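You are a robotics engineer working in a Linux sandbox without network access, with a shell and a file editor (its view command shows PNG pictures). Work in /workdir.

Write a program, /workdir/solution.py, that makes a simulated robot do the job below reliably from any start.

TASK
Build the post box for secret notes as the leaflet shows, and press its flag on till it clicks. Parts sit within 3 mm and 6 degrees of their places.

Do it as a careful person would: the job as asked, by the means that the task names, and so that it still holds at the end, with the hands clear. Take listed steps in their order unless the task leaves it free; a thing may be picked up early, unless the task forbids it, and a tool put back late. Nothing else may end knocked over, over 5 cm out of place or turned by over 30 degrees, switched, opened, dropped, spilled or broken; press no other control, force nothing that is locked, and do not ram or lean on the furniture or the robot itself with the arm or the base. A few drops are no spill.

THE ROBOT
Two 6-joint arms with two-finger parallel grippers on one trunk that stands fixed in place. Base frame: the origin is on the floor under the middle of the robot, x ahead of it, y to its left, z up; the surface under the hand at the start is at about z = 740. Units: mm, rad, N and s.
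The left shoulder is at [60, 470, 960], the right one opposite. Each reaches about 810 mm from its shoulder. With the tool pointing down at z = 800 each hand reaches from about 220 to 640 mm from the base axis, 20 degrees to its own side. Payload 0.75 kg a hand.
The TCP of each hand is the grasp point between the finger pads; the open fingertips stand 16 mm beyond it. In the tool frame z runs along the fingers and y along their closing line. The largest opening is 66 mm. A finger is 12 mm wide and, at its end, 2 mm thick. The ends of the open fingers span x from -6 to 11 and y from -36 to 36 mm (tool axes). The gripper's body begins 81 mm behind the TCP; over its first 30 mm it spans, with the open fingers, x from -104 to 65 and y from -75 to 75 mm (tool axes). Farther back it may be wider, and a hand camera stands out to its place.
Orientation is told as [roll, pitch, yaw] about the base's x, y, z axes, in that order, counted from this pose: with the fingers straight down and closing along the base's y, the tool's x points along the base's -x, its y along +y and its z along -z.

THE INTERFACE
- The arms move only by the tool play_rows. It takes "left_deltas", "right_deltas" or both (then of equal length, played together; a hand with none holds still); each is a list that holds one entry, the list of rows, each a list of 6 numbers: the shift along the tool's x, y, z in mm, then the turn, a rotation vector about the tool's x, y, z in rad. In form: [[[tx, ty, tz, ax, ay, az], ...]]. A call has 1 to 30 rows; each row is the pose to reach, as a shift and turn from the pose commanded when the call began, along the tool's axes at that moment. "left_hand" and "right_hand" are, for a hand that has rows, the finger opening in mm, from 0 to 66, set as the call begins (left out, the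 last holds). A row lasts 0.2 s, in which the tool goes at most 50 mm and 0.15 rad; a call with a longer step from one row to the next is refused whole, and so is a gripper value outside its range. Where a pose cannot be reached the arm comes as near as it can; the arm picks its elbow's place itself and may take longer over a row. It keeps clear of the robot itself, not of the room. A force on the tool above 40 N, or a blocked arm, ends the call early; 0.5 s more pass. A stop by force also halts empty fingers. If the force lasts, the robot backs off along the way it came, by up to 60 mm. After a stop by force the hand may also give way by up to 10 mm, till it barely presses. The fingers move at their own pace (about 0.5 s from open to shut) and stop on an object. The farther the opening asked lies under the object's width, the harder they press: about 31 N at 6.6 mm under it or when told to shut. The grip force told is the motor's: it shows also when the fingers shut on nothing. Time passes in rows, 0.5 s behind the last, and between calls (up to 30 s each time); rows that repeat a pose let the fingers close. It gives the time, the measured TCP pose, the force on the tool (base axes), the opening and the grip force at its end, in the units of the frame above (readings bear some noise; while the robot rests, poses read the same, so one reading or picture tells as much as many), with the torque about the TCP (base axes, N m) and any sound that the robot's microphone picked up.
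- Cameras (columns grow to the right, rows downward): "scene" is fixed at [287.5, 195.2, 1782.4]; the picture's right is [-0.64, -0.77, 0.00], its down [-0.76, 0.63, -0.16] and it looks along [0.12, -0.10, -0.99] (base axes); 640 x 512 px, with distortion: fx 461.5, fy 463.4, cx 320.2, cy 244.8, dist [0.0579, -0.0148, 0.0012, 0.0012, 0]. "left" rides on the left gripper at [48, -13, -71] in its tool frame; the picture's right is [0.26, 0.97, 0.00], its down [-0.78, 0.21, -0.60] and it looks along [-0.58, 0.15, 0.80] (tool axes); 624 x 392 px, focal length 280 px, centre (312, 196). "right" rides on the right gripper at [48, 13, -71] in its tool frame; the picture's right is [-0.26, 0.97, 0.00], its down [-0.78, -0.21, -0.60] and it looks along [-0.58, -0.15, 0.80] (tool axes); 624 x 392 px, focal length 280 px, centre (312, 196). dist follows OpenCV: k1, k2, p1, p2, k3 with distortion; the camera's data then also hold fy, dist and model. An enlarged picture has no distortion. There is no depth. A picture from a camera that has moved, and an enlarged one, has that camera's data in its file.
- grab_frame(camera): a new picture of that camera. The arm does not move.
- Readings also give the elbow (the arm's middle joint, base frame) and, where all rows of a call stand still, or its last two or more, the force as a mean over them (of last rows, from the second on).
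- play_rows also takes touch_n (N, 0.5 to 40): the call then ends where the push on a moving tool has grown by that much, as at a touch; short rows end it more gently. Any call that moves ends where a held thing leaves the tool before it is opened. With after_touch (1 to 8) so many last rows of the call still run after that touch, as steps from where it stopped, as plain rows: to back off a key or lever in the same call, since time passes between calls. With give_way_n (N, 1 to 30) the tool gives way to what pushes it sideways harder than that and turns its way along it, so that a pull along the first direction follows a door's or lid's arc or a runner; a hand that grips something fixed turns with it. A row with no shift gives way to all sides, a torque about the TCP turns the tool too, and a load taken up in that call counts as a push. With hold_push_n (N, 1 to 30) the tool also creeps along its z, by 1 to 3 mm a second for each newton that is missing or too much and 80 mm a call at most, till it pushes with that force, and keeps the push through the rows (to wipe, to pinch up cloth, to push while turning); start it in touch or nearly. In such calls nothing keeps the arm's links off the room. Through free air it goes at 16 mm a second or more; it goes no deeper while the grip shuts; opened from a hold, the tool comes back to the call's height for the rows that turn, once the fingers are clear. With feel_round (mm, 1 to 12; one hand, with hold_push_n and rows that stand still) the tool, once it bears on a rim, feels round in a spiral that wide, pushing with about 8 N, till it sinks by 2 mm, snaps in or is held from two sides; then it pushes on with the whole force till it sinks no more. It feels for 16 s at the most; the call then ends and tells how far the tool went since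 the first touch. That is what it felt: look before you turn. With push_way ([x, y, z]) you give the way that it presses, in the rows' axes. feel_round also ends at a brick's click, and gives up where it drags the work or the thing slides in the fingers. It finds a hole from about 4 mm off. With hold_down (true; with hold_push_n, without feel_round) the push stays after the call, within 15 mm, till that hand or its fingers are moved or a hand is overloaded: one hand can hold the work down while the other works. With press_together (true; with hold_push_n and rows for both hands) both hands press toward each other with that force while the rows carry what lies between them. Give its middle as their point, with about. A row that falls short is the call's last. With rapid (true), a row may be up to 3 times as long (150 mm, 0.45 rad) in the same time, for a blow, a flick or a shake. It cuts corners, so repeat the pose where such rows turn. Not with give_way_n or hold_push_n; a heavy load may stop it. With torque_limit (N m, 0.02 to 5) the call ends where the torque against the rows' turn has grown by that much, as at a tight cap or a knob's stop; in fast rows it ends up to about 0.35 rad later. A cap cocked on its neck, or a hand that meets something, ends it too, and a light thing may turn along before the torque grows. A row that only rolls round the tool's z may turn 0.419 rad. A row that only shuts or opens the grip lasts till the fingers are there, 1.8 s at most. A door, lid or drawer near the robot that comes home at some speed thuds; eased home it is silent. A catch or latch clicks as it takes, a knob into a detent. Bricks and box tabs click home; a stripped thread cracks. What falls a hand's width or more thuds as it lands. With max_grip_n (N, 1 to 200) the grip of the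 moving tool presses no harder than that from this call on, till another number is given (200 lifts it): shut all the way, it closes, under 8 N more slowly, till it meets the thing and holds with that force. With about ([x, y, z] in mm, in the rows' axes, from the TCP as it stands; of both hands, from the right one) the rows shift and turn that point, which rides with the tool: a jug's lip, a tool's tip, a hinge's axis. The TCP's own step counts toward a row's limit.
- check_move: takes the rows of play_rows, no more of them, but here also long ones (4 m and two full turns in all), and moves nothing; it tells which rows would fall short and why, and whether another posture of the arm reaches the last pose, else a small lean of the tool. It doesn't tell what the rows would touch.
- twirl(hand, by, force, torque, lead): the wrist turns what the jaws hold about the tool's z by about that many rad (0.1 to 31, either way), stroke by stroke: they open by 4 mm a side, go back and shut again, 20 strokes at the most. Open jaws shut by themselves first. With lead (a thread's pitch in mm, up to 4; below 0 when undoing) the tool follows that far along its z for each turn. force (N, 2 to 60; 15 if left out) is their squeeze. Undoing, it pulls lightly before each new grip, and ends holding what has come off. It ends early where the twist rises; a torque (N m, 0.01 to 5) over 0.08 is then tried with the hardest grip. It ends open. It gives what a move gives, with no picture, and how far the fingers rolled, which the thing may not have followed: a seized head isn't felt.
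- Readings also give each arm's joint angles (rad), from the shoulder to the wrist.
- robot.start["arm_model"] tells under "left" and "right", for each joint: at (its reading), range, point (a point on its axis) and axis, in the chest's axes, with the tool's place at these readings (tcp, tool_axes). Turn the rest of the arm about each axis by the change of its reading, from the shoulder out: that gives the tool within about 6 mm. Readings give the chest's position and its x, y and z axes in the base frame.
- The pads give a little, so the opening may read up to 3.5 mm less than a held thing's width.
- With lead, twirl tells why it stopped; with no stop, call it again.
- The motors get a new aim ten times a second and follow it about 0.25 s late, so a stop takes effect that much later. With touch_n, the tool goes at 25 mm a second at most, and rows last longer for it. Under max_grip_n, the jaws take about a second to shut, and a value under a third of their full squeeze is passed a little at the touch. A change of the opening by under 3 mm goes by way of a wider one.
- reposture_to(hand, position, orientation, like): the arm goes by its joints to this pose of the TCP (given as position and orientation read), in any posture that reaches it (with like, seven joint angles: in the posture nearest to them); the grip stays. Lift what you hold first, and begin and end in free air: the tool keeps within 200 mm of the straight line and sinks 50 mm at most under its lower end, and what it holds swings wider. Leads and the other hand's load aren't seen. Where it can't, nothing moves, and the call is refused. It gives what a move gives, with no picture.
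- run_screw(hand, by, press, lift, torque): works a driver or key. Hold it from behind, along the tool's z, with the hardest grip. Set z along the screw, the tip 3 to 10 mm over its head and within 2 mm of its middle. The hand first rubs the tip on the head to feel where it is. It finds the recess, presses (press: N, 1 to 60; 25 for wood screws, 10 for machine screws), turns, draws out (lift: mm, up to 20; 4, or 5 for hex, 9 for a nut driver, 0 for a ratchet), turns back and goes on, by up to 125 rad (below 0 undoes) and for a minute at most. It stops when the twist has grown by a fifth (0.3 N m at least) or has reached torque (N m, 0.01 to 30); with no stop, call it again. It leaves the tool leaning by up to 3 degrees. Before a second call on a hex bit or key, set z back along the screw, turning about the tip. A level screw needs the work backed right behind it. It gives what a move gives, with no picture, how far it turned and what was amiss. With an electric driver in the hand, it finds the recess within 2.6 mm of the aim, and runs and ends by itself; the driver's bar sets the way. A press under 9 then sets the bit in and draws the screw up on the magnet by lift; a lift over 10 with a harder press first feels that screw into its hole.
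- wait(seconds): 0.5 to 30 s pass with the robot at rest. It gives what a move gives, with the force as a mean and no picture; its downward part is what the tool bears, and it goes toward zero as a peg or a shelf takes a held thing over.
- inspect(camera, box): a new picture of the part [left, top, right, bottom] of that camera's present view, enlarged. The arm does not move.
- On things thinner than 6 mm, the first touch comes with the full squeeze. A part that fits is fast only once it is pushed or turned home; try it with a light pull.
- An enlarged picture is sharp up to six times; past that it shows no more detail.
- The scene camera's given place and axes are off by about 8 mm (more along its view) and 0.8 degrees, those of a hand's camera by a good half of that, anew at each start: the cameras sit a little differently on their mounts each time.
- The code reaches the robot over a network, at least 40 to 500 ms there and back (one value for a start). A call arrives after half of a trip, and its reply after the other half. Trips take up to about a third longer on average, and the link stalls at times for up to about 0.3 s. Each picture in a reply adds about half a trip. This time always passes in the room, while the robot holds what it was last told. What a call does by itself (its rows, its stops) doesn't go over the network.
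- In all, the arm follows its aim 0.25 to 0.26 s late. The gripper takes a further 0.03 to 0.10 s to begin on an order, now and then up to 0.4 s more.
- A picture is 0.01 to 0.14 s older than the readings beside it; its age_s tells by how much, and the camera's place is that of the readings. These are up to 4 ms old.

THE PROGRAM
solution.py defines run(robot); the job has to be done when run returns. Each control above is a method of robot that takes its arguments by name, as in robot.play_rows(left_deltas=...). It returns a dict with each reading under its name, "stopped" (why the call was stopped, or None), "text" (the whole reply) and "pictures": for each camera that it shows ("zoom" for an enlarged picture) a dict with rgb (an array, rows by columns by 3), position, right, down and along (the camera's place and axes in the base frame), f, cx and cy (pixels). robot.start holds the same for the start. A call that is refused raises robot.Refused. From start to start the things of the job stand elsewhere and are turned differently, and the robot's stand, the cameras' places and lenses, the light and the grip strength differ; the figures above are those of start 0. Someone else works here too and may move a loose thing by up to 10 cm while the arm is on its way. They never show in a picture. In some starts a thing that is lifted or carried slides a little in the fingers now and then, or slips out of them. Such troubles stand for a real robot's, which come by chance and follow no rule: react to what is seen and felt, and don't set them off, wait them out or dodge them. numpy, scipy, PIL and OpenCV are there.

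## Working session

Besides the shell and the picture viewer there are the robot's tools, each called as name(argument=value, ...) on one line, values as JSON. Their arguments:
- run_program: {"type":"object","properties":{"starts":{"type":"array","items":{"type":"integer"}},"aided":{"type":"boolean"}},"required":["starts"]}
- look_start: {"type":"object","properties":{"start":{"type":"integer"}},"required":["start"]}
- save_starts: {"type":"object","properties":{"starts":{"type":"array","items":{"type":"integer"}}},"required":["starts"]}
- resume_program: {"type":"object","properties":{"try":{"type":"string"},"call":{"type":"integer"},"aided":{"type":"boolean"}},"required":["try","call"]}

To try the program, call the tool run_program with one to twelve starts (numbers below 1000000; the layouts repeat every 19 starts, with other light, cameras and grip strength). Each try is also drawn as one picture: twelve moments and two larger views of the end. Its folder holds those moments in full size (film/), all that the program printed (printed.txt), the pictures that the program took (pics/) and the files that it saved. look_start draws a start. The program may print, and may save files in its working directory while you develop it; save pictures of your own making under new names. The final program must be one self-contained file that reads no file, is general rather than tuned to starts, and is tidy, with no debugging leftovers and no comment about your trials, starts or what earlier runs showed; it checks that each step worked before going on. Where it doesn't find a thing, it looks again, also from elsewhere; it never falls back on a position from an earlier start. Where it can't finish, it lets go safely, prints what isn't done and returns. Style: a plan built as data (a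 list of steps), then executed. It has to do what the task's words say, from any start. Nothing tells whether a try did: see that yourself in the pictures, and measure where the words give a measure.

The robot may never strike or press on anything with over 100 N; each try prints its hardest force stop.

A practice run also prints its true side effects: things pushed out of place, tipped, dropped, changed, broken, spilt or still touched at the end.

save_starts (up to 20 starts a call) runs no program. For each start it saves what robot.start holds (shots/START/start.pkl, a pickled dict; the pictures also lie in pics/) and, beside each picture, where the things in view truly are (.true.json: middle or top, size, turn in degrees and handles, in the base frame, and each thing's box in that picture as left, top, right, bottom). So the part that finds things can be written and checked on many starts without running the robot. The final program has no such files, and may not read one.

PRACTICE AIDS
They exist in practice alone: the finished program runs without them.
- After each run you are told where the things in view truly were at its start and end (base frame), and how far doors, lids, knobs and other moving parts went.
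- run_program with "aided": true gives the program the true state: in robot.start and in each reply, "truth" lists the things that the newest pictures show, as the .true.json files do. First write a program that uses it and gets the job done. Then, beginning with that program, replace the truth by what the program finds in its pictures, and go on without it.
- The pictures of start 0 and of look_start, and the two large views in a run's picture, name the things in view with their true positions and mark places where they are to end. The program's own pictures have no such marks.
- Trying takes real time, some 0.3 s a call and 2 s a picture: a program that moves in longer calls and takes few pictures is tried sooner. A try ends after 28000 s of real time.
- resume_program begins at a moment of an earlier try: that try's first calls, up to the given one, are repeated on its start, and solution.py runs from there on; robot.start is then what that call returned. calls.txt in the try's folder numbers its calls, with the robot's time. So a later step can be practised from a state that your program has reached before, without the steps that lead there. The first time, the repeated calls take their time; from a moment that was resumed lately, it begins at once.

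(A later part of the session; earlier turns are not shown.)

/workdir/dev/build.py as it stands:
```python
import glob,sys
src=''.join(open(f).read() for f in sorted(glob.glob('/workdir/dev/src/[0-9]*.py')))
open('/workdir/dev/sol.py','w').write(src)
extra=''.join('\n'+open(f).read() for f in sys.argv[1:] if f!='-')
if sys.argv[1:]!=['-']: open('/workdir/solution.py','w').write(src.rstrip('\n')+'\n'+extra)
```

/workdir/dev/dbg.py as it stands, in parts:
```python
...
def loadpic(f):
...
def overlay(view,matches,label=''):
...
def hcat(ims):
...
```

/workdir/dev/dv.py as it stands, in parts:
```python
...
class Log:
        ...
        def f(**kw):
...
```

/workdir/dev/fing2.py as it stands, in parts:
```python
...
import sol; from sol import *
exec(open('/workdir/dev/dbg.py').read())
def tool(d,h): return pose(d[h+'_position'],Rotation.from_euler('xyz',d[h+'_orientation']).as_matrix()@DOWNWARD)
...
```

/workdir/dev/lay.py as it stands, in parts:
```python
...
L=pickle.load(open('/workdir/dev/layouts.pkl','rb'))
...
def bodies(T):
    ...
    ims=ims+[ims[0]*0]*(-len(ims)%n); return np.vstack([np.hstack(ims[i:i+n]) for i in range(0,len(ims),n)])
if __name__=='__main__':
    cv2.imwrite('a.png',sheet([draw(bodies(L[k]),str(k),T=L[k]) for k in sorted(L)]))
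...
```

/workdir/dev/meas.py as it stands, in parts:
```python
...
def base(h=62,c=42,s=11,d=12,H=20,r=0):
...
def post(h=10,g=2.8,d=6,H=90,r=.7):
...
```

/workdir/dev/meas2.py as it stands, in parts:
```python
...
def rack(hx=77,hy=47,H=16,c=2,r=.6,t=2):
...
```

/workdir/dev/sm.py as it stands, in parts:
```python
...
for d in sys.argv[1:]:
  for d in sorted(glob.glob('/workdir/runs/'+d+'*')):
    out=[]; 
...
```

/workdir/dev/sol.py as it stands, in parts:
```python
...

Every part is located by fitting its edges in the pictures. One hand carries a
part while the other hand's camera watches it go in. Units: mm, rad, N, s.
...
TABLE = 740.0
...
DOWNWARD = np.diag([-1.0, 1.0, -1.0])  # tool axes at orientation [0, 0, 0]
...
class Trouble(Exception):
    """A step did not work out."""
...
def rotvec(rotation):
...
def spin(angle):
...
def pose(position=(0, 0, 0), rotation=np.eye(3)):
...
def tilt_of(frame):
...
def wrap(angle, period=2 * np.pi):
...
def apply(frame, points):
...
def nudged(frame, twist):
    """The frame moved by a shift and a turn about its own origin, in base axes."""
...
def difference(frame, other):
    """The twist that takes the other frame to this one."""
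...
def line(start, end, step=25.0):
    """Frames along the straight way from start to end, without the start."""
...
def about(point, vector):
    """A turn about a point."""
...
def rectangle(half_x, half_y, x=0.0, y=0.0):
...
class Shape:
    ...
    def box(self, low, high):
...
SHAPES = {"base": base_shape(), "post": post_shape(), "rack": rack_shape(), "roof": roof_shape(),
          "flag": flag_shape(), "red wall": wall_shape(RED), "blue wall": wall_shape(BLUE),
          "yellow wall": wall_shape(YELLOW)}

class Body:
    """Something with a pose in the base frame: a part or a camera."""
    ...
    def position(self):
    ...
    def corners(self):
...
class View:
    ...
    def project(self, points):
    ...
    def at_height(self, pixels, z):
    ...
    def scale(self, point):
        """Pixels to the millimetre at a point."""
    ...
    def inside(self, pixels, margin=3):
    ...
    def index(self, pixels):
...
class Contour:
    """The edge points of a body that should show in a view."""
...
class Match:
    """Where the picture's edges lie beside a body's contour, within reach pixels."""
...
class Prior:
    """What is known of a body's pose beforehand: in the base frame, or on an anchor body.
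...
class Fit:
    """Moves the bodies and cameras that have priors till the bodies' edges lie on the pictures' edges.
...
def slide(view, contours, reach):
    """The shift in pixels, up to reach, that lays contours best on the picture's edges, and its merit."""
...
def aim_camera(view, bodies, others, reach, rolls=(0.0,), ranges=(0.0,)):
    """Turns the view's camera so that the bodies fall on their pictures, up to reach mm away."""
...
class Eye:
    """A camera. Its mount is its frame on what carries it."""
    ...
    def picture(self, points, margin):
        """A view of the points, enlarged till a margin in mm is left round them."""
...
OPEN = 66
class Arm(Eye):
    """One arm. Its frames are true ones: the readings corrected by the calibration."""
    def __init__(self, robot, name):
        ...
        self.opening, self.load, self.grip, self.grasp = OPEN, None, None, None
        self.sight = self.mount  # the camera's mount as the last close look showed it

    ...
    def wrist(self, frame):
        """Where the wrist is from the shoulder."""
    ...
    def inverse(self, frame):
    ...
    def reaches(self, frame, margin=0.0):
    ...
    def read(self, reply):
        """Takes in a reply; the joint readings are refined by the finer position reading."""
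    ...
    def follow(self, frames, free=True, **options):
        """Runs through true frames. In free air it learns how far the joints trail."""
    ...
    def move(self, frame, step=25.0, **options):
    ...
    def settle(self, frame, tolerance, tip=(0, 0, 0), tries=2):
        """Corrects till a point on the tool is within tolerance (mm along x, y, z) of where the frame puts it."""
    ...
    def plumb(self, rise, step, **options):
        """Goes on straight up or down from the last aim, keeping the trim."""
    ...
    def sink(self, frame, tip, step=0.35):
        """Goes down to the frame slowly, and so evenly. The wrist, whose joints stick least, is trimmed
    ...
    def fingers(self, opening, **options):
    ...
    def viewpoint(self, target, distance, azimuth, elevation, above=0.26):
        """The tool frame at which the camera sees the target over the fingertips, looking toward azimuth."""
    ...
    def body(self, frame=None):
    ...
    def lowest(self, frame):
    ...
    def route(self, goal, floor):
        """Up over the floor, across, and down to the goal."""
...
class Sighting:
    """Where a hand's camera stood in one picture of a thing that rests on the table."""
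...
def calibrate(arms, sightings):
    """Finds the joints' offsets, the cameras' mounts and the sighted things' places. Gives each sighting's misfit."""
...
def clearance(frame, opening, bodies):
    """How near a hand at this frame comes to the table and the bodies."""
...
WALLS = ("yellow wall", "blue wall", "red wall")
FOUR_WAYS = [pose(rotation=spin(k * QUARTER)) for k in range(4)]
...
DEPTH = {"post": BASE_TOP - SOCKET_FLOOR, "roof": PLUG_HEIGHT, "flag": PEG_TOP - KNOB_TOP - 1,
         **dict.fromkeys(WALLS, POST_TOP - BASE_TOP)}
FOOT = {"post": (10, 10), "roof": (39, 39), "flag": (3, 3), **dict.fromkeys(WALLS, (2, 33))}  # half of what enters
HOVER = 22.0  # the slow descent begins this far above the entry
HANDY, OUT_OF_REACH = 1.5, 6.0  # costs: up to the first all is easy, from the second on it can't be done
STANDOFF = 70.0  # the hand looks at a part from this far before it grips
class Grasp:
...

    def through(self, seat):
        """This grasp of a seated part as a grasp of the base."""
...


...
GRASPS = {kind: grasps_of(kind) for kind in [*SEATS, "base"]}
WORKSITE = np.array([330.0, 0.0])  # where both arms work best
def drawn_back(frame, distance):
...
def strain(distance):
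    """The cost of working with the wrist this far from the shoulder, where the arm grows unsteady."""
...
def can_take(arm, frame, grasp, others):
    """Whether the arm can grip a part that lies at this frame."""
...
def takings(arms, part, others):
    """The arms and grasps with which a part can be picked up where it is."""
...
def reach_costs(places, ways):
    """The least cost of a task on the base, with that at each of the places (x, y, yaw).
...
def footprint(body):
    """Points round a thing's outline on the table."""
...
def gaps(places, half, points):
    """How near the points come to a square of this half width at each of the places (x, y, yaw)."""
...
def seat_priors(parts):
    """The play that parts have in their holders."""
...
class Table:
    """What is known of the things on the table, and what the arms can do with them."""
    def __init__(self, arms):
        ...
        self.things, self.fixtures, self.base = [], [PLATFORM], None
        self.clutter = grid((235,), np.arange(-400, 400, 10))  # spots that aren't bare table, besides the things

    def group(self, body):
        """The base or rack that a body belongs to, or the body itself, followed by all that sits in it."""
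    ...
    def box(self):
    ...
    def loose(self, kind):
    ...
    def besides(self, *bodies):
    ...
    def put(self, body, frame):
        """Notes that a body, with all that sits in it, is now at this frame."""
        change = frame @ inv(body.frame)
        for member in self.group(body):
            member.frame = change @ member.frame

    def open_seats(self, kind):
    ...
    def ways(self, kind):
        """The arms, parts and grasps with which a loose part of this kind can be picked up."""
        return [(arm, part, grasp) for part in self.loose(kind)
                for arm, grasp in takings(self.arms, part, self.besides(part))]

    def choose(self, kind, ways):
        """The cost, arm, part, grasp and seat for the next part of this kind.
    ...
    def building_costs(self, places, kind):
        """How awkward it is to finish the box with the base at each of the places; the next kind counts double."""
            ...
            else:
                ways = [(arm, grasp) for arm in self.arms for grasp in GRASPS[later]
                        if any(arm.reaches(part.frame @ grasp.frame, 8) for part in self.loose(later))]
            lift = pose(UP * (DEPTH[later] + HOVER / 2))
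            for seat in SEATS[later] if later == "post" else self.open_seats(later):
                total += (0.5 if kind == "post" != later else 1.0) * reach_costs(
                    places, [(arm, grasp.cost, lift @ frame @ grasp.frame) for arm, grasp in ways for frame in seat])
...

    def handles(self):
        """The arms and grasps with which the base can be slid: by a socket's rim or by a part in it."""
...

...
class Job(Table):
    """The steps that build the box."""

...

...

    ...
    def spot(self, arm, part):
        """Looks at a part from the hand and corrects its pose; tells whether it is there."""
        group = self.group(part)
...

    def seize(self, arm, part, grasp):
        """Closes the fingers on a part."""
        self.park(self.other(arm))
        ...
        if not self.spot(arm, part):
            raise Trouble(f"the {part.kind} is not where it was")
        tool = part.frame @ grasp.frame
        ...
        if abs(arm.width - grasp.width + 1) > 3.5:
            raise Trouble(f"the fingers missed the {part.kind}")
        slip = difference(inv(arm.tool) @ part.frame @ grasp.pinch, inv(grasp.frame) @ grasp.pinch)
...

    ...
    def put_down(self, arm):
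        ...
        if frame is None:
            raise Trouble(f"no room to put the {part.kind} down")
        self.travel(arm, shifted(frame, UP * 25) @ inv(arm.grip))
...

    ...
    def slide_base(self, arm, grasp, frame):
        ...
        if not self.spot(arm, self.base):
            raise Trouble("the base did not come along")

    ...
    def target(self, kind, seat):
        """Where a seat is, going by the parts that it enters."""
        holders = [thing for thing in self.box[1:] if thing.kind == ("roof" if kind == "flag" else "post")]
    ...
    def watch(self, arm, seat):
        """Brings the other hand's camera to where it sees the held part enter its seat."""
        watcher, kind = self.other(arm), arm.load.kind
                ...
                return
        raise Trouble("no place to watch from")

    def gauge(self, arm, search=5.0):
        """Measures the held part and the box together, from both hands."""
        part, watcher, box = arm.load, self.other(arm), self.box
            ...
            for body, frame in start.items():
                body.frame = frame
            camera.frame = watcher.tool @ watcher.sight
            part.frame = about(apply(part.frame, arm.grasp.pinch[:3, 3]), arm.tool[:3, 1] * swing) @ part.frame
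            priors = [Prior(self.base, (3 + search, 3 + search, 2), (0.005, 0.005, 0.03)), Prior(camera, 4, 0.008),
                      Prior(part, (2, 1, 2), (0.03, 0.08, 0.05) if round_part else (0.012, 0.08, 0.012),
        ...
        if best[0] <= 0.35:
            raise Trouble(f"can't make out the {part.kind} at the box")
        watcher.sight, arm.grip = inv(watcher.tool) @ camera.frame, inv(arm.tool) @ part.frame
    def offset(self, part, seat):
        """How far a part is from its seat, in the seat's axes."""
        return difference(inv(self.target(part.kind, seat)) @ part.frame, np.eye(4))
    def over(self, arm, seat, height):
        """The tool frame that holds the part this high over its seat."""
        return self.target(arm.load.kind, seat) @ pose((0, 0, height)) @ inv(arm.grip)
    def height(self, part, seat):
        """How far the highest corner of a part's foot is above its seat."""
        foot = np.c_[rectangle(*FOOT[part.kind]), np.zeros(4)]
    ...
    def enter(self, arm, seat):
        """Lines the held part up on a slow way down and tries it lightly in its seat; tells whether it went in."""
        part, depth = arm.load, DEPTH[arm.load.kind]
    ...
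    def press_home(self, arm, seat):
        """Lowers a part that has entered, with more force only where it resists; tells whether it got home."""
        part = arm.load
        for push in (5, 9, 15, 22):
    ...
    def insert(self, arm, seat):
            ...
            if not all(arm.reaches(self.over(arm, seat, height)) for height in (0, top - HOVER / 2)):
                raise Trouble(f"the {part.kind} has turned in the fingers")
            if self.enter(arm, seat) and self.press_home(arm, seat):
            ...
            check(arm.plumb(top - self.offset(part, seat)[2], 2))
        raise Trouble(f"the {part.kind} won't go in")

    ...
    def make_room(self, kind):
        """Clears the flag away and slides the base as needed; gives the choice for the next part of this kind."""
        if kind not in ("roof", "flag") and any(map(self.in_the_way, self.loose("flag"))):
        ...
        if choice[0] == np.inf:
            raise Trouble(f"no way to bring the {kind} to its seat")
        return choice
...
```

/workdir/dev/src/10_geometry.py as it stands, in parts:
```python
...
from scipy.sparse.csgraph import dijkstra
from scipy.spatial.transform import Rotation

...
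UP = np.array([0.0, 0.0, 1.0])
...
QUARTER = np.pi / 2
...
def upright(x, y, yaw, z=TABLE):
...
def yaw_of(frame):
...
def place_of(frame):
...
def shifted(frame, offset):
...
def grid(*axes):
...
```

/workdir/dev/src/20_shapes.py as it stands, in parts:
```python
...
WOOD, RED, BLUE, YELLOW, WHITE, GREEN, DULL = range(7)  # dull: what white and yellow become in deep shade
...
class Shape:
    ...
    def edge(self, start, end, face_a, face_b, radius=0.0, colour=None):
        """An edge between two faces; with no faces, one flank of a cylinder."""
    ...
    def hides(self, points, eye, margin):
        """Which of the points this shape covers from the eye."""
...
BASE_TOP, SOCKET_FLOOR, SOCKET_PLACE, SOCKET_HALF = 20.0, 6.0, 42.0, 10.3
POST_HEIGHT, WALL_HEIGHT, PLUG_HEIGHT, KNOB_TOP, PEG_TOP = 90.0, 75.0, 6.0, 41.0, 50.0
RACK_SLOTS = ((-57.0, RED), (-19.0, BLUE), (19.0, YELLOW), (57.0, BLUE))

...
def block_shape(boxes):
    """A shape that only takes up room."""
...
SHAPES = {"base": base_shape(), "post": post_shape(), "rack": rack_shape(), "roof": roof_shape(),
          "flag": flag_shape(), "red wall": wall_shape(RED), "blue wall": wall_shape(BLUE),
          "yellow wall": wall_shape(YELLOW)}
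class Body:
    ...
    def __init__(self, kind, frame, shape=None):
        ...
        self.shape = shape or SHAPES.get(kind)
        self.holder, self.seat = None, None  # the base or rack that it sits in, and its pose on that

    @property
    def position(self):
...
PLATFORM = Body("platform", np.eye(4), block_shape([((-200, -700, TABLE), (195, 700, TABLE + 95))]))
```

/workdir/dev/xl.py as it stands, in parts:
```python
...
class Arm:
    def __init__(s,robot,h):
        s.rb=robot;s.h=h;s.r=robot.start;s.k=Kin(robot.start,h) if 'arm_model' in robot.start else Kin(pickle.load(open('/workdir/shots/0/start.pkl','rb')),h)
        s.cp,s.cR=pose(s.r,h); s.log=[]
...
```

```bash
cd /workdir; python - <<'E'
s=open('dev/src/60_table.py').read()
a=s.index('    def handles(self):'); 
s=s[:a]+'''    def choose_front(self, places, kind):
        """Makes the best side the base's front, as long as no wall is in. Gives the least building costs."""
        fronts = 1 if any(part.kind in WALLS for part in self.box) else 4
        turned = np.vstack([places + (0, 0, k * QUARTER) for k in range(fronts)])
        costs = self.building_costs(turned, kind).reshape(fronts, -1)
        way = FOUR_WAYS[costs[:, norm(places - place_of(self.base.frame), axis=1).argmin()].argmin()]
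        self.base.frame = self.base.frame @ way
        for part in self.box[1:]:
            part.seat = inv(way) @ part.seat
        return costs.min(0)

    def handles(self):
        """The arms, parts and grasps by which the base might be slid: by a socket's rim or by a part in it."""
        grasps = [(self.base, grasp) for grasp in GRASPS["base"]]
        grasps += [(part, grasp.through(part.seat)) for part in self.box[1:] for grasp in GRASPS[part.kind]
                   if grasp.cost < 1]
        return [(arm, part, grasp) for arm in self.free_arms for part, grasp in grasps]

    def slide_path(self, kind, handy, stuck):
        """If the building gets much easier with the base elsewhere: the frames on the way there,
        and the parts that have to be cleared off it. Stuck parts are gone round."""
        here, steps = place_of(self.base.frame), np.array([12.5, 12.5, 0.2])
        low, high = (np.array([(305, -230, 0), (max(here[0] + 30, 560), 230, 0)]) - here) / steps
        cells = grid(*(np.arange(min(math.ceil(low[i]), 0), max(high[i], 0) + 0.1) for i in (0, 1)), np.arange(-4, 5))
        places, start = here + cells * steps, norm(cells, axis=1).argmin()
        costs, away = self.choose_front(places, kind), norm(cells * steps * (1, 1, 80), axis=1)
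        grips = reach_costs(places, [(arm, grasp.cost, grasp.frame) for arm, _, grasp in self.handles()])
        tolls, crossed = np.where(grips < OUT_OF_REACH, (1 + grips / 4) / 400, np.inf), {}
        for thing in [None] + [thing for thing in self.standing if thing is not self.base]:
            gap = gaps(places, 62, self.clutter if thing is None else footprint(thing))
            if thing is None or thing.kind == "rack":
                blocked = gap < np.minimum(gap[start] - 2 + 0.05 * away, 5)
                tolls += np.where(blocked, np.inf, np.maximum(18 - gap, 0) ** 2 / 12000)
            else:
                crossed[thing] = gap < np.minimum(gap[start] - 2 + 0.25 * away, 18)
                tolls += np.where(crossed[thing], np.inf if handy or thing in stuck else 1 / 120, 0)
        a, b = KDTree(cells).query_pairs(1.8, output_type="ndarray").T
        lengths = norm((places[a] - places[b]) * (1, 1, 80), axis=1) * np.minimum(tolls[a] + tolls[b], 100) / 2
        efforts, parents = dijkstra(coo_matrix((lengths, (a, b)), (len(cells),) * 2), False, start, True)
        totals = costs + efforts + 30 * tolls
        nodes = [totals.argmin()]
        if not totals[nodes[0]] < costs[start] - (2.0 if handy else 0.6) or \\
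                (handy and costs[nodes[0]] > costs.min() + 2.5):
            return [], []
        while nodes[0] != start:
            nodes.insert(0, parents[nodes[0]])
        path = gaussian_filter1d(np.pad(cells[nodes], ((3, 3), (0, 0)), "edge"), 1.3, axis=0, mode="nearest")
        return ([upright(*place) for place in place_of(self.base.frame) + path * steps],
                [thing for thing in crossed if crossed[thing][nodes].any()])

    def best_handle(self, path):
        """The arm and grasp that take the base farthest along a path, and that part of the path."""
        others, options = self.besides(*self.box), []
        for arm, part, grasp in self.handles():
            if can_take(arm, self.base.frame, grasp, self.besides(part)):
                frames = list(itertools.takewhile(lambda frame: arm.reaches(frame @ grasp.frame, 2) and clearance(
                    frame @ grasp.frame, grasp.width, others) > 3, path))
                while frames and not can_take(arm, frames[-1], grasp, others):
                    frames.pop()
                if len(frames) > 5:
                    cost = grasp.cost + max(strain(norm(arm.wrist(frame @ grasp.frame))) for frame in frames)
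                    options.append((cost + 4 * (1 - len(frames) / len(path)) + (len(frames) < len(path)),
                                    arm, grasp, frames))
        return min(options, key=lambda option: option[0])[1:] if options else None

    def in_the_way(self, part):
        """Whether a small part stands where the box is to be built, too near it to be picked up later."""
        site = WORKSITE if self.loose("post") else self.base.position[:2]
        return norm(part.position[:2] - site) < 165

    def spare_place(self, arm, part, grasp, path=()):
        """A free spot, off the base's path, where the arm can stand a part that it holds this way."""
        places = grid(np.arange(270, 600, 20), np.arange(-340, 350, 20), (0,))
        outlines = [footprint(thing) for thing in self.standing if thing is not part] + [self.clutter]
        outlines += [footprint(Body("base", frame))[::3] for frame in path[::2]]
        free = gaps(places, 0, np.vstack(outlines)) - norm(part.shape.corners[0, :2])
        far = np.array([norm(places[:, :2] - each.shoulder[:2], axis=1) for each in self.arms])
        crowding = sum(np.maximum(200 - norm(places[:, :2] - site, axis=1), 0)
                       for site in (WORKSITE, self.base.position[:2], *(frame[:2, 3] for frame in path[-1:])))
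        costs = np.abs(far.min(0) - 440) / 100 - np.minimum(free, 70) / 25 + crowding / 20 \\
            + norm(places[:, :2] - part.position[:2], axis=1) / 400
        for frame in path:
            free = np.minimum(free, norm(places[:, :2] - frame[:2, 3], axis=1) - 62)
        for i in sorted(np.flatnonzero(free > 22), key=lambda i: costs[i])[:200]:
            frames = [upright(*places[i, :2], yaw) for yaw in np.arange(12) * np.pi / 6]
            for frame in sorted(frames, key=lambda frame: abs(norm(arm.wrist(frame @ grasp.frame)) - 400)):
                tool = frame @ grasp.frame
                if all(arm.reaches(back, 8) and clearance(back, grasp.opening, self.besides(part)) > 3
                       for back in (tool, drawn_back(tool, 55), shifted(tool, UP * 60))):
                    return frame
        return None

    def clearing(self, parts, path=()):
        """The arm, part and grasp with which one of the parts can be moved to a free spot."""
        for part in parts:
            ways = takings(self.free_arms, part, self.besides(part))
            for arm, grasp in sorted(ways, key=lambda way: way[1].cost + strain(
                    norm(way[0].wrist(part.frame @ way[1].frame))))[:8]:
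                if self.spare_place(arm, part, grasp, path) is not None:
                    return arm, part, grasp
        return None
'''
def sub(s,pairs):
    for a,b in pairs:
        assert s.count(a)==1,(a,s.count(a))
        s=s.replace(a,b)
    return s
s=sub(s,[("""        self.clutter = grid((235,), np.arange(-400, 400, 10))  # spots that aren't bare table, besides the things
""","""        self.clutter = np.zeros((0, 2))  # spots that aren't bare table, besides the things

    @property
    def free_arms(self):
        return [arm for arm in self.arms if not arm.load]

    @property
    def standing(self):
        \"\"\"The things that rest on the table itself.\"\"\"
        return [thing for thing in self.things if not thing.holder and all(arm.load is not thing for arm in self.arms)]
"""),
("""        change = frame @ inv(body.frame)
        for member in self.group(body):
            member.frame = change @ member.frame
""","""        body.frame = frame
        for member in self.group(body)[1:]:
            member.frame = frame @ member.seat
"""),
('''        """The arms, parts and grasps with which a loose part of this kind can be picked up."""
        return [(arm, part, grasp) for part in self.loose(kind)
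                for arm, grasp in takings(self.arms, part, self.besides(part))]
''','''        """The arms, parts and grasps with which a loose part of this kind is held, or else can be picked up."""
        held = [(arm, arm.load, arm.grasp.at(inv(arm.grip))) for arm in self.arms if arm.load]
        return [way for way in held if way[1].kind == kind] or [
            (arm, part, grasp) for part in self.loose(kind)
            for arm, grasp in takings(self.free_arms, part, self.besides(part))]
'''),
("""                ways = [(arm, grasp) for arm in self.arms for grasp in GRASPS[later]
                        if any(arm.reaches(part.frame @ grasp.frame, 8) for part in self.loose(later))]
""","""                ways = [(arm, grasp) for arm in self.arms for grasp in GRASPS[later]
                        if any(arm.reaches(part.frame @ grasp.frame, 8) for part in self.loose(later))]
                ways = [(arm, arm.grasp.at(inv(arm.grip))) for arm in self.arms
                        if arm.load and arm.load.kind == later != "post"] or ways
"""),
])
open('dev/src/60_table.py','w').write(s)
s=open('dev/src/50_plan.py').read()
s=sub(s,[('''    def through(self, seat):''','''    def at(self, frame):
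        """This grasp with the tool's frame on the part as it was measured."""
        result = copy.copy(self)
        result.frame = frame
        return result

    def through(self, seat):''')])
open('dev/src/50_plan.py','w').write(s)
s=open('dev/src/10_geometry.py').read()
s=sub(s,[("from scipy.spatial.transform","from scipy.spatial import KDTree\nfrom scipy.spatial.transform")])
open('dev/src/10_geometry.py','w').write(s)
E
cat > dev/pl.py <<'E'
from lay import *
import sol,time,sys
np.set_printoptions(precision=2,suppress=True,linewidth=220)
class R: pass
def arms():
    r=R(); r.start=pickle.load(open('/workdir/shots/0/start.pkl','rb')); return [Arm(r,'left'),Arm(r,'right')]
KINDS=['post']*4+['yellow wall','blue wall','blue wall','red wall','roof','flag']
def table(B,seed):
    T=Table(arms()); T.things=B; T.base=B[0]; rg=np.random.default_rng(seed); d=rg.normal(0,7,2)*(seed>0)
    for b in B: b.frame=shifted(b.frame,np.r_[d,0])
    for b in B:
        if b.kind in WALLS: b.holder=B[5]; b.seat=inv(B[5].frame)@b.frame
    T.clutter=np.vstack([grid((228,),np.arange(-400,400,10)),grid((B[5].position[0]+225,),np.arange(-300,400,10)),grid(np.arange(300,560,10),B[5].position[1]+np.array([-210,-230,590,610]))])
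    return T
def play(B,seed):
    T=table(B,seed); out=[]
    def aside(parts,path=()):
        c=T.clearing(parts,path)
        if c: f=T.spare_place(*c,path); c[1].frame=f; out.append('%s-%s(%.0f,%.0f)'%(c[1].kind,c[0].name[0],*f[:2,3]))
        return c
    for kind in KINDS:
        if kind not in('roof','flag'): aside([f for f in T.loose('flag') if T.in_the_way(f)])
        stuck=[]
        for _ in range(10):
            ch=T.choose(kind,T.ways(kind))
            if kind=='flag': break
            path,bl=T.slide_path(kind,ch[0]<=HANDY,stuck)
            if bl:
                if not aside(bl,path): stuck+=bl; out.append('STUCK')
            elif path and (h:=T.best_handle(path)):
                T.put(T.base,h[2][-1]); out.append('>%s(%.0f,%.0f,%.0f)%s%s'%(h[0].name[0],*h[2][-1][:2,3],np.degrees(yaw_of(h[2][-1])),'r' if h[1].width==10 else 'p','' if len(h[2])==len(path) else '..'))
            else:
                if path: out.append('NOHANDLE')
                break
        c=T.choose(kind,T.ways(kind))
        if c[0]>2.0 and kind not in WALLS:
            out.append('relay%.1f'%c[0]); aside(T.loose(kind)); c=T.choose(kind,T.ways(kind))
        if c[0]==np.inf: out.append('NOWAY '+kind); break
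        cost,a,p,g,seat=c; p.holder,p.seat,p.frame=T.base,seat,T.base.frame@seat; out.append('%s%s%.1f'%(kind[0],a.name[0].upper(),cost))
    return out
if __name__=='__main__':
    from multiprocessing import Pool
    def one(k):
        B=bodies(L[k%19]); t=time.time(); out=play(B,k//19); print(k,' '.join(out),'%.0fs'%(time.time()-t),flush=True)
    with Pool(2) as P: P.map(one,[int(a) for a in sys.argv[1:]] or sorted(L),1)
E
python dev/build.py -; cd dev; OMP_NUM_THREADS=1 timeout 560 python pl.py
```

```text
1 pR0.8 pL0.5 >r(318,-6,-85)r pL0.1 pL0.0 yR0.0 bR0.3 bR0.0 rR0.6 rL0.0 fL1.4 28s
0 flag-l(410,280) post-l(470,340) NOHANDLE pR1.8 >r(585,-40,-164)p.. >l(472,35,-85)p.. >l(322,23,16)p pL0.2 pL0.0 pL0.0 yR0.8 bR0.8 bR0.0 rR0.0 rL0.0 fL0.0 41s
2 >r(437,-78,171)r pR0.6 >r(312,-65,-88)r pL0.0 pL0.7 >r(312,-3,2)r pL0.4 yR0.6 bR0.2 bR0.0 rR0.0 rL0.0 fL1.6 36s
3 flag-r(590,-340) pR0.5 pR0.1 >r(307,-9,3)r pL0.4 >r(307,28,-177)r pL0.0 yR0.0 bR1.3 bR0.0 rR0.4 rL0.0 fR0.3 30s
4 pL0.0 pL0.0 pL0.0 pL0.0 flag-r(430,-240) >l(317,29,83)p yR0.1 bR0.3 bR0.1 rL0.4 rL0.0 fR0.3 30s
5 flag-r(370,-200) >l(315,-6,92)r pL0.4 pL0.4 pL0.0 pL0.0 yR0.6 bR0.2 bR0.3 rR0.0 rL0.8 fR0.0 24s
6 flag-r(510,-320) >r(336,-54,22)r pL0.0 pR0.3 >r(323,9,112)r pL0.1 pL0.0 yR0.4 bR0.7 bR0.0 rR0.0 rL0.0 fR0.1 29s
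7 >l(330,72,-59)r pL0.0 pL0.0 pL0.0 pL0.0 yR0.4 bL0.3 >l(305,72,-93)p bR0.9 rL0.0 rL0.0 fR0.5 29s
9 pL0.9 pL0.3 pL0.0 pL0.0 flag-l(370,200) yR0.0 bR0.9 bR0.0 rR0.3 rL0.1 fL0.5 24s
8 >r(325,-69,-175)r pR0.0 pR0.3 pL0.9 pL0.0 yR0.0 bR0.0 bR0.0 rR0.0 rL0.4 fR0.0 26s
11 pL0.2 pR0.1 pR0.5 pL0.0 yR0.0 bR0.1 bR0.0 rR0.4 rL0.3 fR0.0 21s
10 flag-l(390,220) >l(330,74,17)r.. pL0.0 pL0.0 pL0.0 pL0.0 flag-l(450,260) yR0.5 bL0.3 >l(317,74,-95)p bR1.0 rL0.0 rL0.0 fL0.0 31s
12 pR0.0 pR0.3 >r(307,-7,0)r pR0.5 pL0.1 yR0.0 bR0.6 bR0.0 rR0.1 rL0.3 fL1.1 25s
13 >r(318,-88,1)r pR0.0 pR0.0 >r(306,-13,1)r pL0.0 >r(306,-88,1)r pL1.1 yR0.0 bR0.0 bR0.0 rR0.0 rL0.6 fR0.0 29s
14 >r(326,-50,113)r pR0.7 pR0.3 pL0.0 >l(313,37,-169)r pL0.0 yR1.3 bR0.8 bR0.1 rR0.1 rL0.3 fR1.7 15s
15 >r(340,-89,69)r pR0.0 pR0.3 >r(315,-1,92)r pL0.1 >l(315,36,-77)r pL0.0 yR0.1 bR0.8 bR0.1 rR1.2 rL0.3 relayinf flag-r(330,-200) fR0.5 20s
16 >l(313,-29,-90)r pL0.0 pL1.0 pL0.3 pL0.0 yR0.0 bR0.0 bR0.0 rR0.3 rL0.1 relayinf flag-l(410,200) fL0.2 22s
17 flag-r(450,-280) >l(358,-7,17)r.. pL0.6 pL0.3 pL0.0 pL0.0 yR0.0 bR0.5 bR0.0 rR0.8 rL0.2 fR0.1 29s
18 pL0.0 pL0.0 pL0.0 pL0.0 flag-l(530,180) >l(309,33,-91)p yR0.0 bR0.4 bR0.1 rL0.3 rL0.0 fL0.0 26s
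```

```bash
cd /workdir; cat > dev/src/70_survey.py <<'E'


# ---------------------------------------------------------------- finding things

AREA = np.stack(np.meshgrid(np.arange(200.0, 860, 4), np.arange(-420.0, 460, 4), indexing="ij"), -1)
AREA_CORNERS = grid((220, 780), (-380, 420), (TABLE,))
# How each thing looks from afar: its colour, half its width, its middle's height, and the turn that looks the same.
BLOBS = {"base": (WOOD, 60, 12, QUARTER), "rack": (WHITE, 55, 12, np.pi), "roof": (RED, 55, 12, QUARTER),
         "post": (WOOD, 10, 45, QUARTER), "flag": (WHITE, 9, 9, 2 * np.pi)}
PENNANT = np.array([(0, y, 48 + z * (26 - y)) for y in (6, 10, 14, 18, 22) for z in (-0.2, 0, 0.2)])


def from_above(view, mask, height):
    """A mask of a picture as a map of the table, taking all that it shows to be at this height."""
    pixels = view.project(np.dstack([AREA, np.full(AREA.shape[:2], TABLE + height)]))
    return mask[view.index(pixels)] & view.inside(pixels, 0)


def covered_by(view, bodies, margin):
    """The part of a picture that the bodies take up, with a margin in mm."""
    mask = np.zeros(view.robot.shape, np.uint8)
    for body in bodies:
        hull = cv2.convexHull(np.round(view.project(apply(body.frame, body.shape.points))).astype(np.int32))
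        cv2.fillPoly(mask, [hull], 1)
        cv2.polylines(mask, [hull], True, 1, int(2 * margin * view.scale(body.middle)) + 1)
    return mask > 0


def facing(view, part, others):
    """The frame of a post or the flag, turned about its axis to where its grooves or its pennant are seen."""
    def grooves(frame):
        match = Match(view, Body("post", frame), [other for other in others if other is not part], 3)
        return 2 * match.agreeing - match.expected

    def pennant(frame):
        spots = view.index(view.project(apply(frame, PENNANT)))
        return view.masks[YELLOW][spots].mean() + 0.3 * view.masks[WOOD][spots].mean()

    if part.kind == "post":
        return max((part.frame @ way for way in FOUR_WAYS), key=grooves)
    frames = [part.frame @ pose(rotation=spin(angle)) for angle in np.arange(120) * np.pi / 60]
    scores = gaussian_filter1d([pennant(frame) for frame in frames], 1.5, mode="wrap")
    return frames[scores.argmax()] if scores.max() > scores[0] + 0.15 else part.frame


class Lookout(Table):
    """Gets the arms about and finds the things with the cameras."""

    def __init__(self, robot):
        super().__init__([Arm(robot, name) for name in ("left", "right")])
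        self.scene = Eye(robot, "scene")

    def other(self, arm):
        return self.arms[arm is self.arms[0]]

    def travel(self, arm, goal, **options):
        floor = max(thing.corners[:, 2].max() for thing in self.things + [PLATFORM] if thing is not arm.load) + 22
        arm.follow(arm.route(goal, floor), **options)

    def park(self, arm, azimuth=0.0):
        rest = pose(arm.shoulder + spin(azimuth) @ (240, 0, 40), spin(azimuth) @ DOWNWARD)
        if norm(arm.tool[:3, 3] - rest[:3, 3]) > 40:
            self.travel(arm, rest)

    def clear_the_view(self):
        """Parks the arms where they hide least of the table from the scene camera."""
        eye = self.scene.camera[:3, 3]

        def aside(arm, azimuth):
            hand = arm.shoulder + grid((0,), (0,), (40, 140, 240, 300)) + spin(azimuth)[:, 0] * 240
            shadow = eye + (hand - eye) * (TABLE - eye[2]) / np.minimum(hand[:, 2:] - eye[2], -20)
            return min((np.abs(shadow[:, :2] - (470, 20)) - (240, 340)).max(1).min(), 100)

        for arm in self.arms:
            self.park(arm, max((0.0, -1.4 * arm.side), key=lambda azimuth: aside(arm, azimuth)))

    def outlooks(self):
        """The cameras to search with, each brought to its place when its turn comes."""
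        self.clear_the_view()
        yield self.scene
        for across, elevation in ((0, 1.0), (170, 1.15), (-120, 0.85)):
            for arm in self.free_arms:
                target = np.array([450, across * arm.side, TABLE])
                toward = target - arm.shoulder
                self.park(self.other(arm))
                self.travel(arm, arm.viewpoint(target, 400, math.atan2(toward[1], toward[0]), elevation), opening=OPEN)
                yield arm

    def locate(self, view, root, guesses, reach, others, spreads):
        """Fits a thing, with all that sits in it, to a view. The guessed frames are first slid by up to reach mm."""
        group, best = self.group(root), None

        def slid(frame, reach):
            self.put(root, frame)
            shift, merit = slide(view, [Contour(view, body, others) for body in group], reach * view.scale(root.middle))
            return merit, shifted(frame, view.at_height(view.project(root.middle) + shift, root.middle[2]) - root.middle)

        def fitted(reaches):
            prior = Prior(root, *spreads, pivot=pose(rotation=root.frame[:3, :3].T))
            return Fit([view], group, [prior, *seat_priors(group[1:])], others, reaches)

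        for _, frame in sorted((slid(guess, reach) for guess in guesses), key=lambda entry: -entry[0])[:3]:
            self.put(root, slid(frame, 8)[1])
            fit = fitted((12, 8, 6, 4, 3, 2))
            if root.kind in ("post", "flag"):
                root.frame = facing(view, root, others)
                fit = fitted((8, 5, 3, 2))
            if best is None or fit.support() > best[0]:
                best = fit.support(), fit, [body.frame for body in group]
            if best[0] > 0.72:
                break
        for body, frame in zip(group, best[2]):
            body.frame = frame
        return best[1]

    def sight(self, eye, root, guesses, reach, others):
        """Takes a close picture of a thing near the guessed frames and stands it on the table where it is seen.
        Tells how well it is seen."""
        self.put(root, guesses[0])
        view = eye.picture(np.vstack([body.corners for body in self.group(root)]), reach + 10)
        fit = self.locate(view, root, guesses, reach, others, ((20, 20, 10), (0.03, 0.03, 0.3)))
        note(fit, "sight", eye.name, root.kind, root.position, np.degrees(yaw_of(root.frame)).round(1))
        self.put(root, upright(*view.at_height(view.project(root.position), TABLE)[:2], yaw_of(root.frame)))
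        crowded = any(norm(root.position - other.position) < 0.9 * (BLOBS[root.kind][1] + BLOBS[other.kind][1])
                      for other in others if other.kind in BLOBS and not other.holder)
        return 0.0 if crowded else fit.support()

    def blobs(self, view, root, known):
        """The spots of the table where a picture shows the colours of a thing, apart from the known things."""
        colour, half, height, _ = BLOBS[root.kind]
        colours = [colour] + [part.shape.colour for part in self.group(root)[1:]]
        mask = view.masks[colours].any(0) & ~covered_by(view, known, 4)
        height = 45 if len(colours) > 1 else height
        filled = np.mean([from_above(view, mask, height * share) for share in (0.25, 0.6, 1, 1.4, 1.75)], 0) ** 2
        score = gaussian_filter(filled, half / 7) - 1.3 * gaussian_filter(filled, half / 2.5)
        for _ in range(5):
            spot = AREA[np.unravel_index(score.argmax(), score.shape)]
            if score.max() > 0.02:
                yield spot
            score[norm(AREA - spot, axis=2) < max(1.3 * half, 25)] = 0

    def seek(self, eye, view, root, known):
        """Searches a view of the table for a thing; tells whether it was found."""
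        _, half, _, period = BLOBS[root.kind]
        yaws = yaw_of(root.frame) + np.arange(-period / 2, period / 2, 3.5 / half if root.kind != "flag" else 1.0)
        best = 0.0, root.frame
        for spot in self.blobs(view, root, known):
            support = self.sight(eye, root, [upright(*spot, yaw) for yaw in yaws], 20 + half / 2, known)
            best = max(best, (support, root.frame), key=lambda entry: entry[0])
            if support > 0.65:
                break
        self.put(root, best[1])
        return best[0] > 0.5

    def fill_rack(self, eye, rack):
        """Finds which wall stands in which slot of the rack; tells whether all four are there."""
        rack.frame = upright(*rack.position[:2], wrap(yaw_of(rack.frame), np.pi))
        walls = [Body("red wall", rack.frame @ seat) for seat in RACK_SEATS]
        view = eye.picture(np.vstack([body.corners for body in (rack, *walls)]), 15)
        for wall, seat in zip(walls, RACK_SEATS):
            points = apply(wall.frame, grid((0,), np.arange(-28, 29, 4), (55, 62, 68, 72, 74)))
            spots, _ = view.index(view.project(points)), None
            wall.kind = max(WALLS, key=lambda kind: view.masks[SHAPES[kind].colour][spots].mean())
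            wall.shape, wall.holder, wall.seat = SHAPES[wall.kind], rack, seat
        note("walls", [wall.kind for wall in walls])
        complete = sorted(wall.kind for wall in walls) == sorted([*WALLS, "blue wall"])
        self.things += walls * complete
        return complete

    def map_clutter(self, view):
        """Notes what else lies on the table. What lies far off is taken to lean back from its front edge."""
        bare = view.masks[GREEN] | covered_by(view, self.things, 8)
        taken = cv2.morphologyEx(from_above(view, ~bare, 0).astype(np.uint8), cv2.MORPH_OPEN, np.ones((4, 4))) > 0
        self.clutter = AREA[::3, ::3][taken[::3, ::3]]
        deep = cv2.morphologyEx(taken.astype(np.uint8), cv2.MORPH_OPEN, np.ones((15, 10))) > 0
        boxes = []
        for strip in range(0, AREA.shape[1], 12):
            spots = AREA[100:, strip:strip + 12][deep[100:, strip:strip + 12]]
            if len(spots):
                (x, low), high = spots.min(0), spots[:, 1].max()
                boxes += [((x + back, low, TABLE), (x + 200, high, TABLE + top))
                          for back, top in ((0, 50), (25, 110), (60, 280))]
        self.fixtures = [PLATFORM] + ([Body("stand", np.eye(4), block_shape(boxes))] if boxes else [])
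        note("clutter", view, taken, self)

    def survey(self):
        """Makes sure where all things on the table are: first from the scene camera, then from the hands."""
        missing = self.standing
        for eye in self.outlooks():
            for root in list(missing):
                was, others = root.frame, [thing for thing in self.things if thing not in self.group(root)]
                if root.seen and self.sight(eye, root, [was], 14, [o for o in others if (o.holder or o).seen]) > 0.5:
                    missing.remove(root)
                else:
                    self.put(root, was)
            view = eye.picture(AREA_CORNERS, 20) if missing or eye is self.scene else None
            for root in list(missing):
                if self.seek(eye, view, root, [thing for thing in self.things if (thing.holder or thing) not in missing]) \
                        and (root.seen or root.kind != "rack" or self.fill_rack(eye, root)):
                    root.seen = True
                    missing.remove(root)
            if eye is self.scene:
                self.map_clutter(view)
            if not missing:
                return
        raise Trouble("can't find the " + " and the ".join(root.kind for root in missing))

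    def find_parts(self):
        self.things = [Body(kind, upright(0, 0, 0)) for kind in ("base", "rack", "roof", *["post"] * 4, "flag")]
        self.base = self.things[0]
        self.survey()

    def viewpoints(self, arm):
        """Seven very different postures from which an arm's camera sees the base."""
        toward = self.base.position - arm.shoulder
        frames = [arm.viewpoint(self.base.middle, distance, math.atan2(toward[1], toward[0]) + swing, elevation)
                  for distance, swing, elevation in grid((220, 260, 300, 350), np.linspace(-1.5, 1.5, 11),
                                                         np.linspace(0.55, 1.15, 5))]
        frames = [frame for frame in frames if arm.reaches(frame, 12) and arm.lowest(frame) > TABLE + 125
                  and clearance(frame, OPEN, self.fixtures) > 40]
        postures = np.array([arm.inverse(frame) for frame in frames]) * (1, 1, 1, 1, 1, 0.5)
        chosen = [norm(postures - postures.mean(0), axis=1).argmin()]
        while len(chosen) < 7:
            chosen.append(norm(postures[:, None] - postures[chosen], axis=2).min(1).argmax())
        return [frames[i] for i in chosen[:1] + sorted(chosen[1:], key=lambda i: postures[i, 5])]

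    def tune_arms(self):
        """Calibrates the arms and their cameras on the base, and brings the scene camera in line with them."""
        first, sightings, misfits = self.base.frame, [], []
        start = {body: body.frame for body in self.things}
        for arm in self.arms:
            self.park(self.other(arm))
            for frame in self.viewpoints(arm):
                self.travel(arm, frame)
                view = arm.picture(self.base.corners, 45 if sum(s.arm is arm for s in sightings) < 2 else 15)
                prior = Prior(view.camera, 20, 0.08)
                aim_camera(view, [self.base], self.things, 55, np.arange(-2, 3) * 0.04, (-0.06, 0, 0.06))
                fit = Fit([view], [self.base], [prior], self.things, (10, 7, 5, 4, 3, 2, 2))
                if fit.support() > 0.5:
                    sightings.append(Sighting(arm, self.base, fit, view))
                    misfits = calibrate(self.arms, sightings)
                    for body, was in start.items():
                        body.frame = self.base.frame @ inv(first) @ was
                else:
                    note(fit, "cal")
        note("misfits", misfits, self.base.position, np.degrees(yaw_of(self.base.frame)))
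        tuned, self.scene.mount = self.base.frame, self.base.frame @ inv(first) @ self.scene.mount
        self.survey()
        if norm(difference(self.base.frame, tuned) * (1, 1, 1, 0, 0, 100)) > 4:
            raise Trouble("the base has been moved")
        if any(sum(s.arm is arm and misfit < 4 for s, misfit in zip(sightings, misfits)) < 5 for arm in self.arms):
            raise Trouble("the hands' cameras don't agree on the base")
E
python - <<'E'
def sub(p,pairs):
    s=open(p).read()
    for a,b in pairs:
        assert s.count(a)==1,(p,a,s.count(a))
        s=s.replace(a,b)
    open(p,'w').write(s)
sub('/workdir/dev/src/70_survey.py',[("            spots, _ = view.index(view.project(points)), None\n","            spots = view.index(view.project(points))\n")])
sub('/workdir/dev/src/20_shapes.py',[("RACK_SLOTS = ((-57.0, RED), (-19.0, BLUE), (19.0, YELLOW), (57.0, BLUE))","RACK_SEATS = [pose((x, 0, 6)) for x in (-57, -19, 19, 57)]"),
("and its pose on that\n","and its pose on that\n        self.seen = False\n")])
E
cat > dev/src/80_job.py <<'E'


# ---------------------------------------------------------------- the job

class Job(Lookout):
    """The steps that build the box."""

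    # picking up and putting down

    def spot(self, arm, part):
        """Looks at a part from the hand and corrects its pose; tells whether it is there."""
        root, was = part.holder or part, (part.holder or part).frame
        view = arm.picture(np.vstack([body.corners for body in self.group(part)]), 20)
        fit = self.locate(view, root, [was], 18, [*self.things, arm.body()], ((10, 10, 1), (0.004, 0.004, 0.15)))
        note(fit, "spot", round(fit.support([part]), 2), part.position, np.degrees(wrap(yaw_of(root.frame) - yaw_of(was))).round(1))
        if min(fit.support(), fit.support([part])) > 0.45:
            return True
        self.put(root, was)
        return False

    def seize(self, arm, part, grasp):
        """Closes the fingers on a part."""
        self.park(self.other(arm))
        self.travel(arm, drawn_back(part.frame @ grasp.frame, STANDOFF), opening=OPEN)
        if not self.spot(arm, part):
            raise Trouble(f"the {part.kind} is not where it was")
        tool = part.frame @ grasp.frame
        if norm(rotvec(tool[:3, :3].T @ arm.tool[:3, :3])) > 0.3 or not arm.reaches(tool, -4):
            raise Trouble(f"the {part.kind} doesn't stand as it seemed to")
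        arm.grasp = grasp
        if part.kind == "base" and grasp.pinch[2, 3] < BASE_TOP:
            arm.move(shifted(tool, UP * 30), 10, opening=grasp.opening)
            arm.settle(shifted(tool, UP * 30), 2.0)
            arm.plumb(-6, 1.0)
            for height in (20, 16, 13, 10, 5, 0):
                if arm.tool[2, 3] > tool[2, 3] + height:
                    arm.sink(shifted(tool, UP * height), (0, 0, 16))
        else:
            arm.move(drawn_back(tool, 50), opening=grasp.opening)
            arm.settle(drawn_back(tool, 42), 1.5)
            arm.move(tool, 4)
            arm.settle(tool, (1.0, 1.0, 1.3), tries=4 * (norm(arm.tool[:3, 3] - tool[:3, 3]) < 7))
        note(arm, "down", tool)
        if norm(arm.tool[:3, 3] - tool[:3, 3]) > 5.5:
            raise Trouble(f"the fingers met something at the {part.kind}")
        arm.fingers(0)
        note(arm, "closed", tool)
        if abs(arm.width - grasp.width + 1) > min(3.5, grasp.width / 2):
            raise Trouble(f"the fingers missed the {part.kind}")
        slip = difference(inv(arm.tool) @ part.frame @ grasp.pinch, inv(grasp.frame) @ grasp.pinch)
        arm.grip = nudged(inv(grasp.frame) @ grasp.pinch, slip * (1, 0, 1, 0, 1, 0)) @ inv(grasp.pinch)
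        arm.opening = grasp.width

    def pick(self, arm, part, grasp):
        self.seize(arm, part, grasp)
        arm.load, arm.clicked, part.holder = part, False, None
        arm.move(shifted(arm.tool, UP * 25), 6)

    def let_go(self, arm):
        """Opens the fingers and draws them back."""
        arm.load = None
        arm.fingers(arm.grasp.opening)
        arm.move(drawn_back(arm.tool, 55), 6)
        arm.grasp = None

    def put_down(self, arm, path=()):
        """Stands the held part on a free spot, off the base's path."""
        part = arm.load
        frame = self.spare_place(arm, part, arm.grasp.at(inv(arm.grip)), path)
        if frame is None:
            raise Trouble(f"no room to put the {part.kind} down")
        self.park(self.other(arm))
        self.travel(arm, shifted(frame, UP * 25) @ inv(arm.grip))
        arm.settle(shifted(frame, UP * 20) @ inv(arm.grip), 3.0)
        arm.plumb(TABLE + 6 - part.position[2], 1.5)
        idle = arm.force[2]
        for _ in range(8):
            if part.position[2] < TABLE - 5 or (part.position[2] < TABLE + 3 and arm.force[2] > idle + 2.5):
                break
            arm.plumb(-2.5, 0.5)
            note(arm, "put", None, part.position)
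        part.frame = upright(*place_of(part.frame))
        self.let_go(arm)
        arm.fingers(OPEN)
        if not self.spot(arm, part):
            raise Trouble(f"the {part.kind} doesn't stand where it was put")

    def move_aside(self, parts, path=()):
        """Moves one of the parts to where it is out of the way and easily taken; tells whether it could."""
        way = self.clearing(parts, path)
        if way:
            self.pick(*way)
            self.put_down(way[0], path)
        return bool(way)

    def slide_base(self, arm, grasp, path):
        """Draws the base along a path, the gripped spot lifted a little."""
        note("slide", arm.name, place_of(path[0]), place_of(path[-1]), grasp.pinch[:3, 3], round(grasp.cost, 2))
        self.seize(arm, self.base, grasp)
        grip = inv(upright(*place_of(self.base.frame))) @ arm.tool
        tools = [arm.tool] + [shifted(frame @ grip, UP * 3) for frame in (upright(*place_of(self.base.frame)), *path[3:])]
        arm.follow([step for start, end in itertools.pairwise(tools) for step in line(start, end, 3)])
        arm.settle(path[-1] @ grip, 3.0)
        note(arm, "slid", path[-1] @ grip)
        self.put(self.base, upright(*place_of(arm.tool @ inv(grip))))
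        self.let_go(arm)
        arm.fingers(OPEN)
        if not self.spot(arm, self.base):
            raise Trouble("the base did not come along")

    def make_room(self, kind):
        """Clears the flag away and slides the base as needed; gives the choice for the next part of this kind."""
        if kind not in ("roof", "flag") and len(self.free_arms) == 2:
            self.move_aside([flag for flag in self.loose("flag") if self.in_the_way(flag)])
        stuck, choice = [], self.choose(kind, self.ways(kind))
        for _ in range(10 * (kind != "flag")):
            path, blockers = self.slide_path(kind, choice[0] <= HANDY, stuck)
            handle = self.best_handle(path) if path and not blockers else None
            if handle:
                self.slide_base(*handle)
            elif blockers and not self.move_aside(blockers, path):
                stuck += blockers
            choice = self.choose(kind, self.ways(kind))
            if not handle and not blockers:
                break
        if choice[0] > 2 and kind not in WALLS:
            holders = [arm for arm in self.arms if arm.load]
            if holders:
                self.put_down(holders[0])
            else:
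                self.move_aside(self.loose(kind))
            choice = self.choose(kind, self.ways(kind))
        if choice[0] == np.inf:
            raise Trouble(f"no way to bring the {kind} to its seat")
        return choice

    # putting in

    def target(self, kind, seat):
        """Where a seat is, going by the parts that it enters."""
        holders = [thing for thing in self.box[1:] if thing.kind == ("roof" if kind == "flag" else "post")]
        if kind == "post":
            return self.base.frame @ seat
        if kind in WALLS:
            holders = sorted(holders, key=lambda post: norm(post.seat[:3, 3] - seat[:3, 3]))[:2]
        top = (0, 0, KNOB_TOP if kind == "flag" else POST_HEIGHT)
        ideal = np.array([apply(self.base.frame @ holder.seat, top) for holder in holders])
        actual = np.array([apply(holder.frame, top) for holder in holders])
        arms = ideal - ideal.mean(0)
        twist = np.cross(arms, actual - ideal)[:, 2].sum() / max((arms ** 2).sum(), 1)
        return nudged(self.base.frame @ seat, np.r_[(actual - ideal).mean(0), 0, 0, twist])

    def watch(self, arm, seat):
        """Brings the other hand's camera to where it sees the held part enter its seat."""
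        watcher, kind = self.other(arm), arm.load.kind
        target = self.base.frame @ seat
        mouth = apply(target, np.c_[rectangle(*np.add(FOOT[kind], 5)), np.full(4, DEPTH[kind] + 1)])
        hands = [arm.body(), arm.body(target @ inv(arm.grip))]
        middle = mouth.mean(0) + UP * (0 if kind in ("roof", "flag") else 20)
        toward = middle - watcher.shoulder
        radial, own = math.atan2(toward[1], toward[0]), yaw_of(arm.tool @ pose(rotation=DOWNWARD))
        ranked = []
        for azimuth, elevation, distance in grid(radial + np.linspace(-1.5, 1.5, 17), (0.3, 0.45, 0.6, 0.75, 0.9),
                                                 (230, 270, 320)):
            frame = watcher.viewpoint(middle, distance, azimuth, elevation)
            if watcher.reaches(frame, 5):
                eye, hidden = (frame @ watcher.mount)[:3, 3], np.zeros(len(mouth), bool)
                for body in self.besides(arm.load) + hands[:1]:
                    hidden |= body.shape.hides(apply(inv(body.frame), mouth), apply(inv(body.frame), eye), -0.5)
                if kind in WALLS:
                    angle = abs(abs(wrap(azimuth - yaw_of(target) + QUARTER, np.pi)) - 0.4)
                else:
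                    angle = 0.4 * abs(math.cos(azimuth - own))
                ranked.append((3 * hidden.mean() + distance / 300 + angle + 0.1 * abs(azimuth - radial)
                               + 2 * abs(elevation - {"roof": 0.3, "flag": 0.45}.get(kind, 0.7)), frame))
        for _, frame in sorted(ranked, key=lambda entry: entry[0]):
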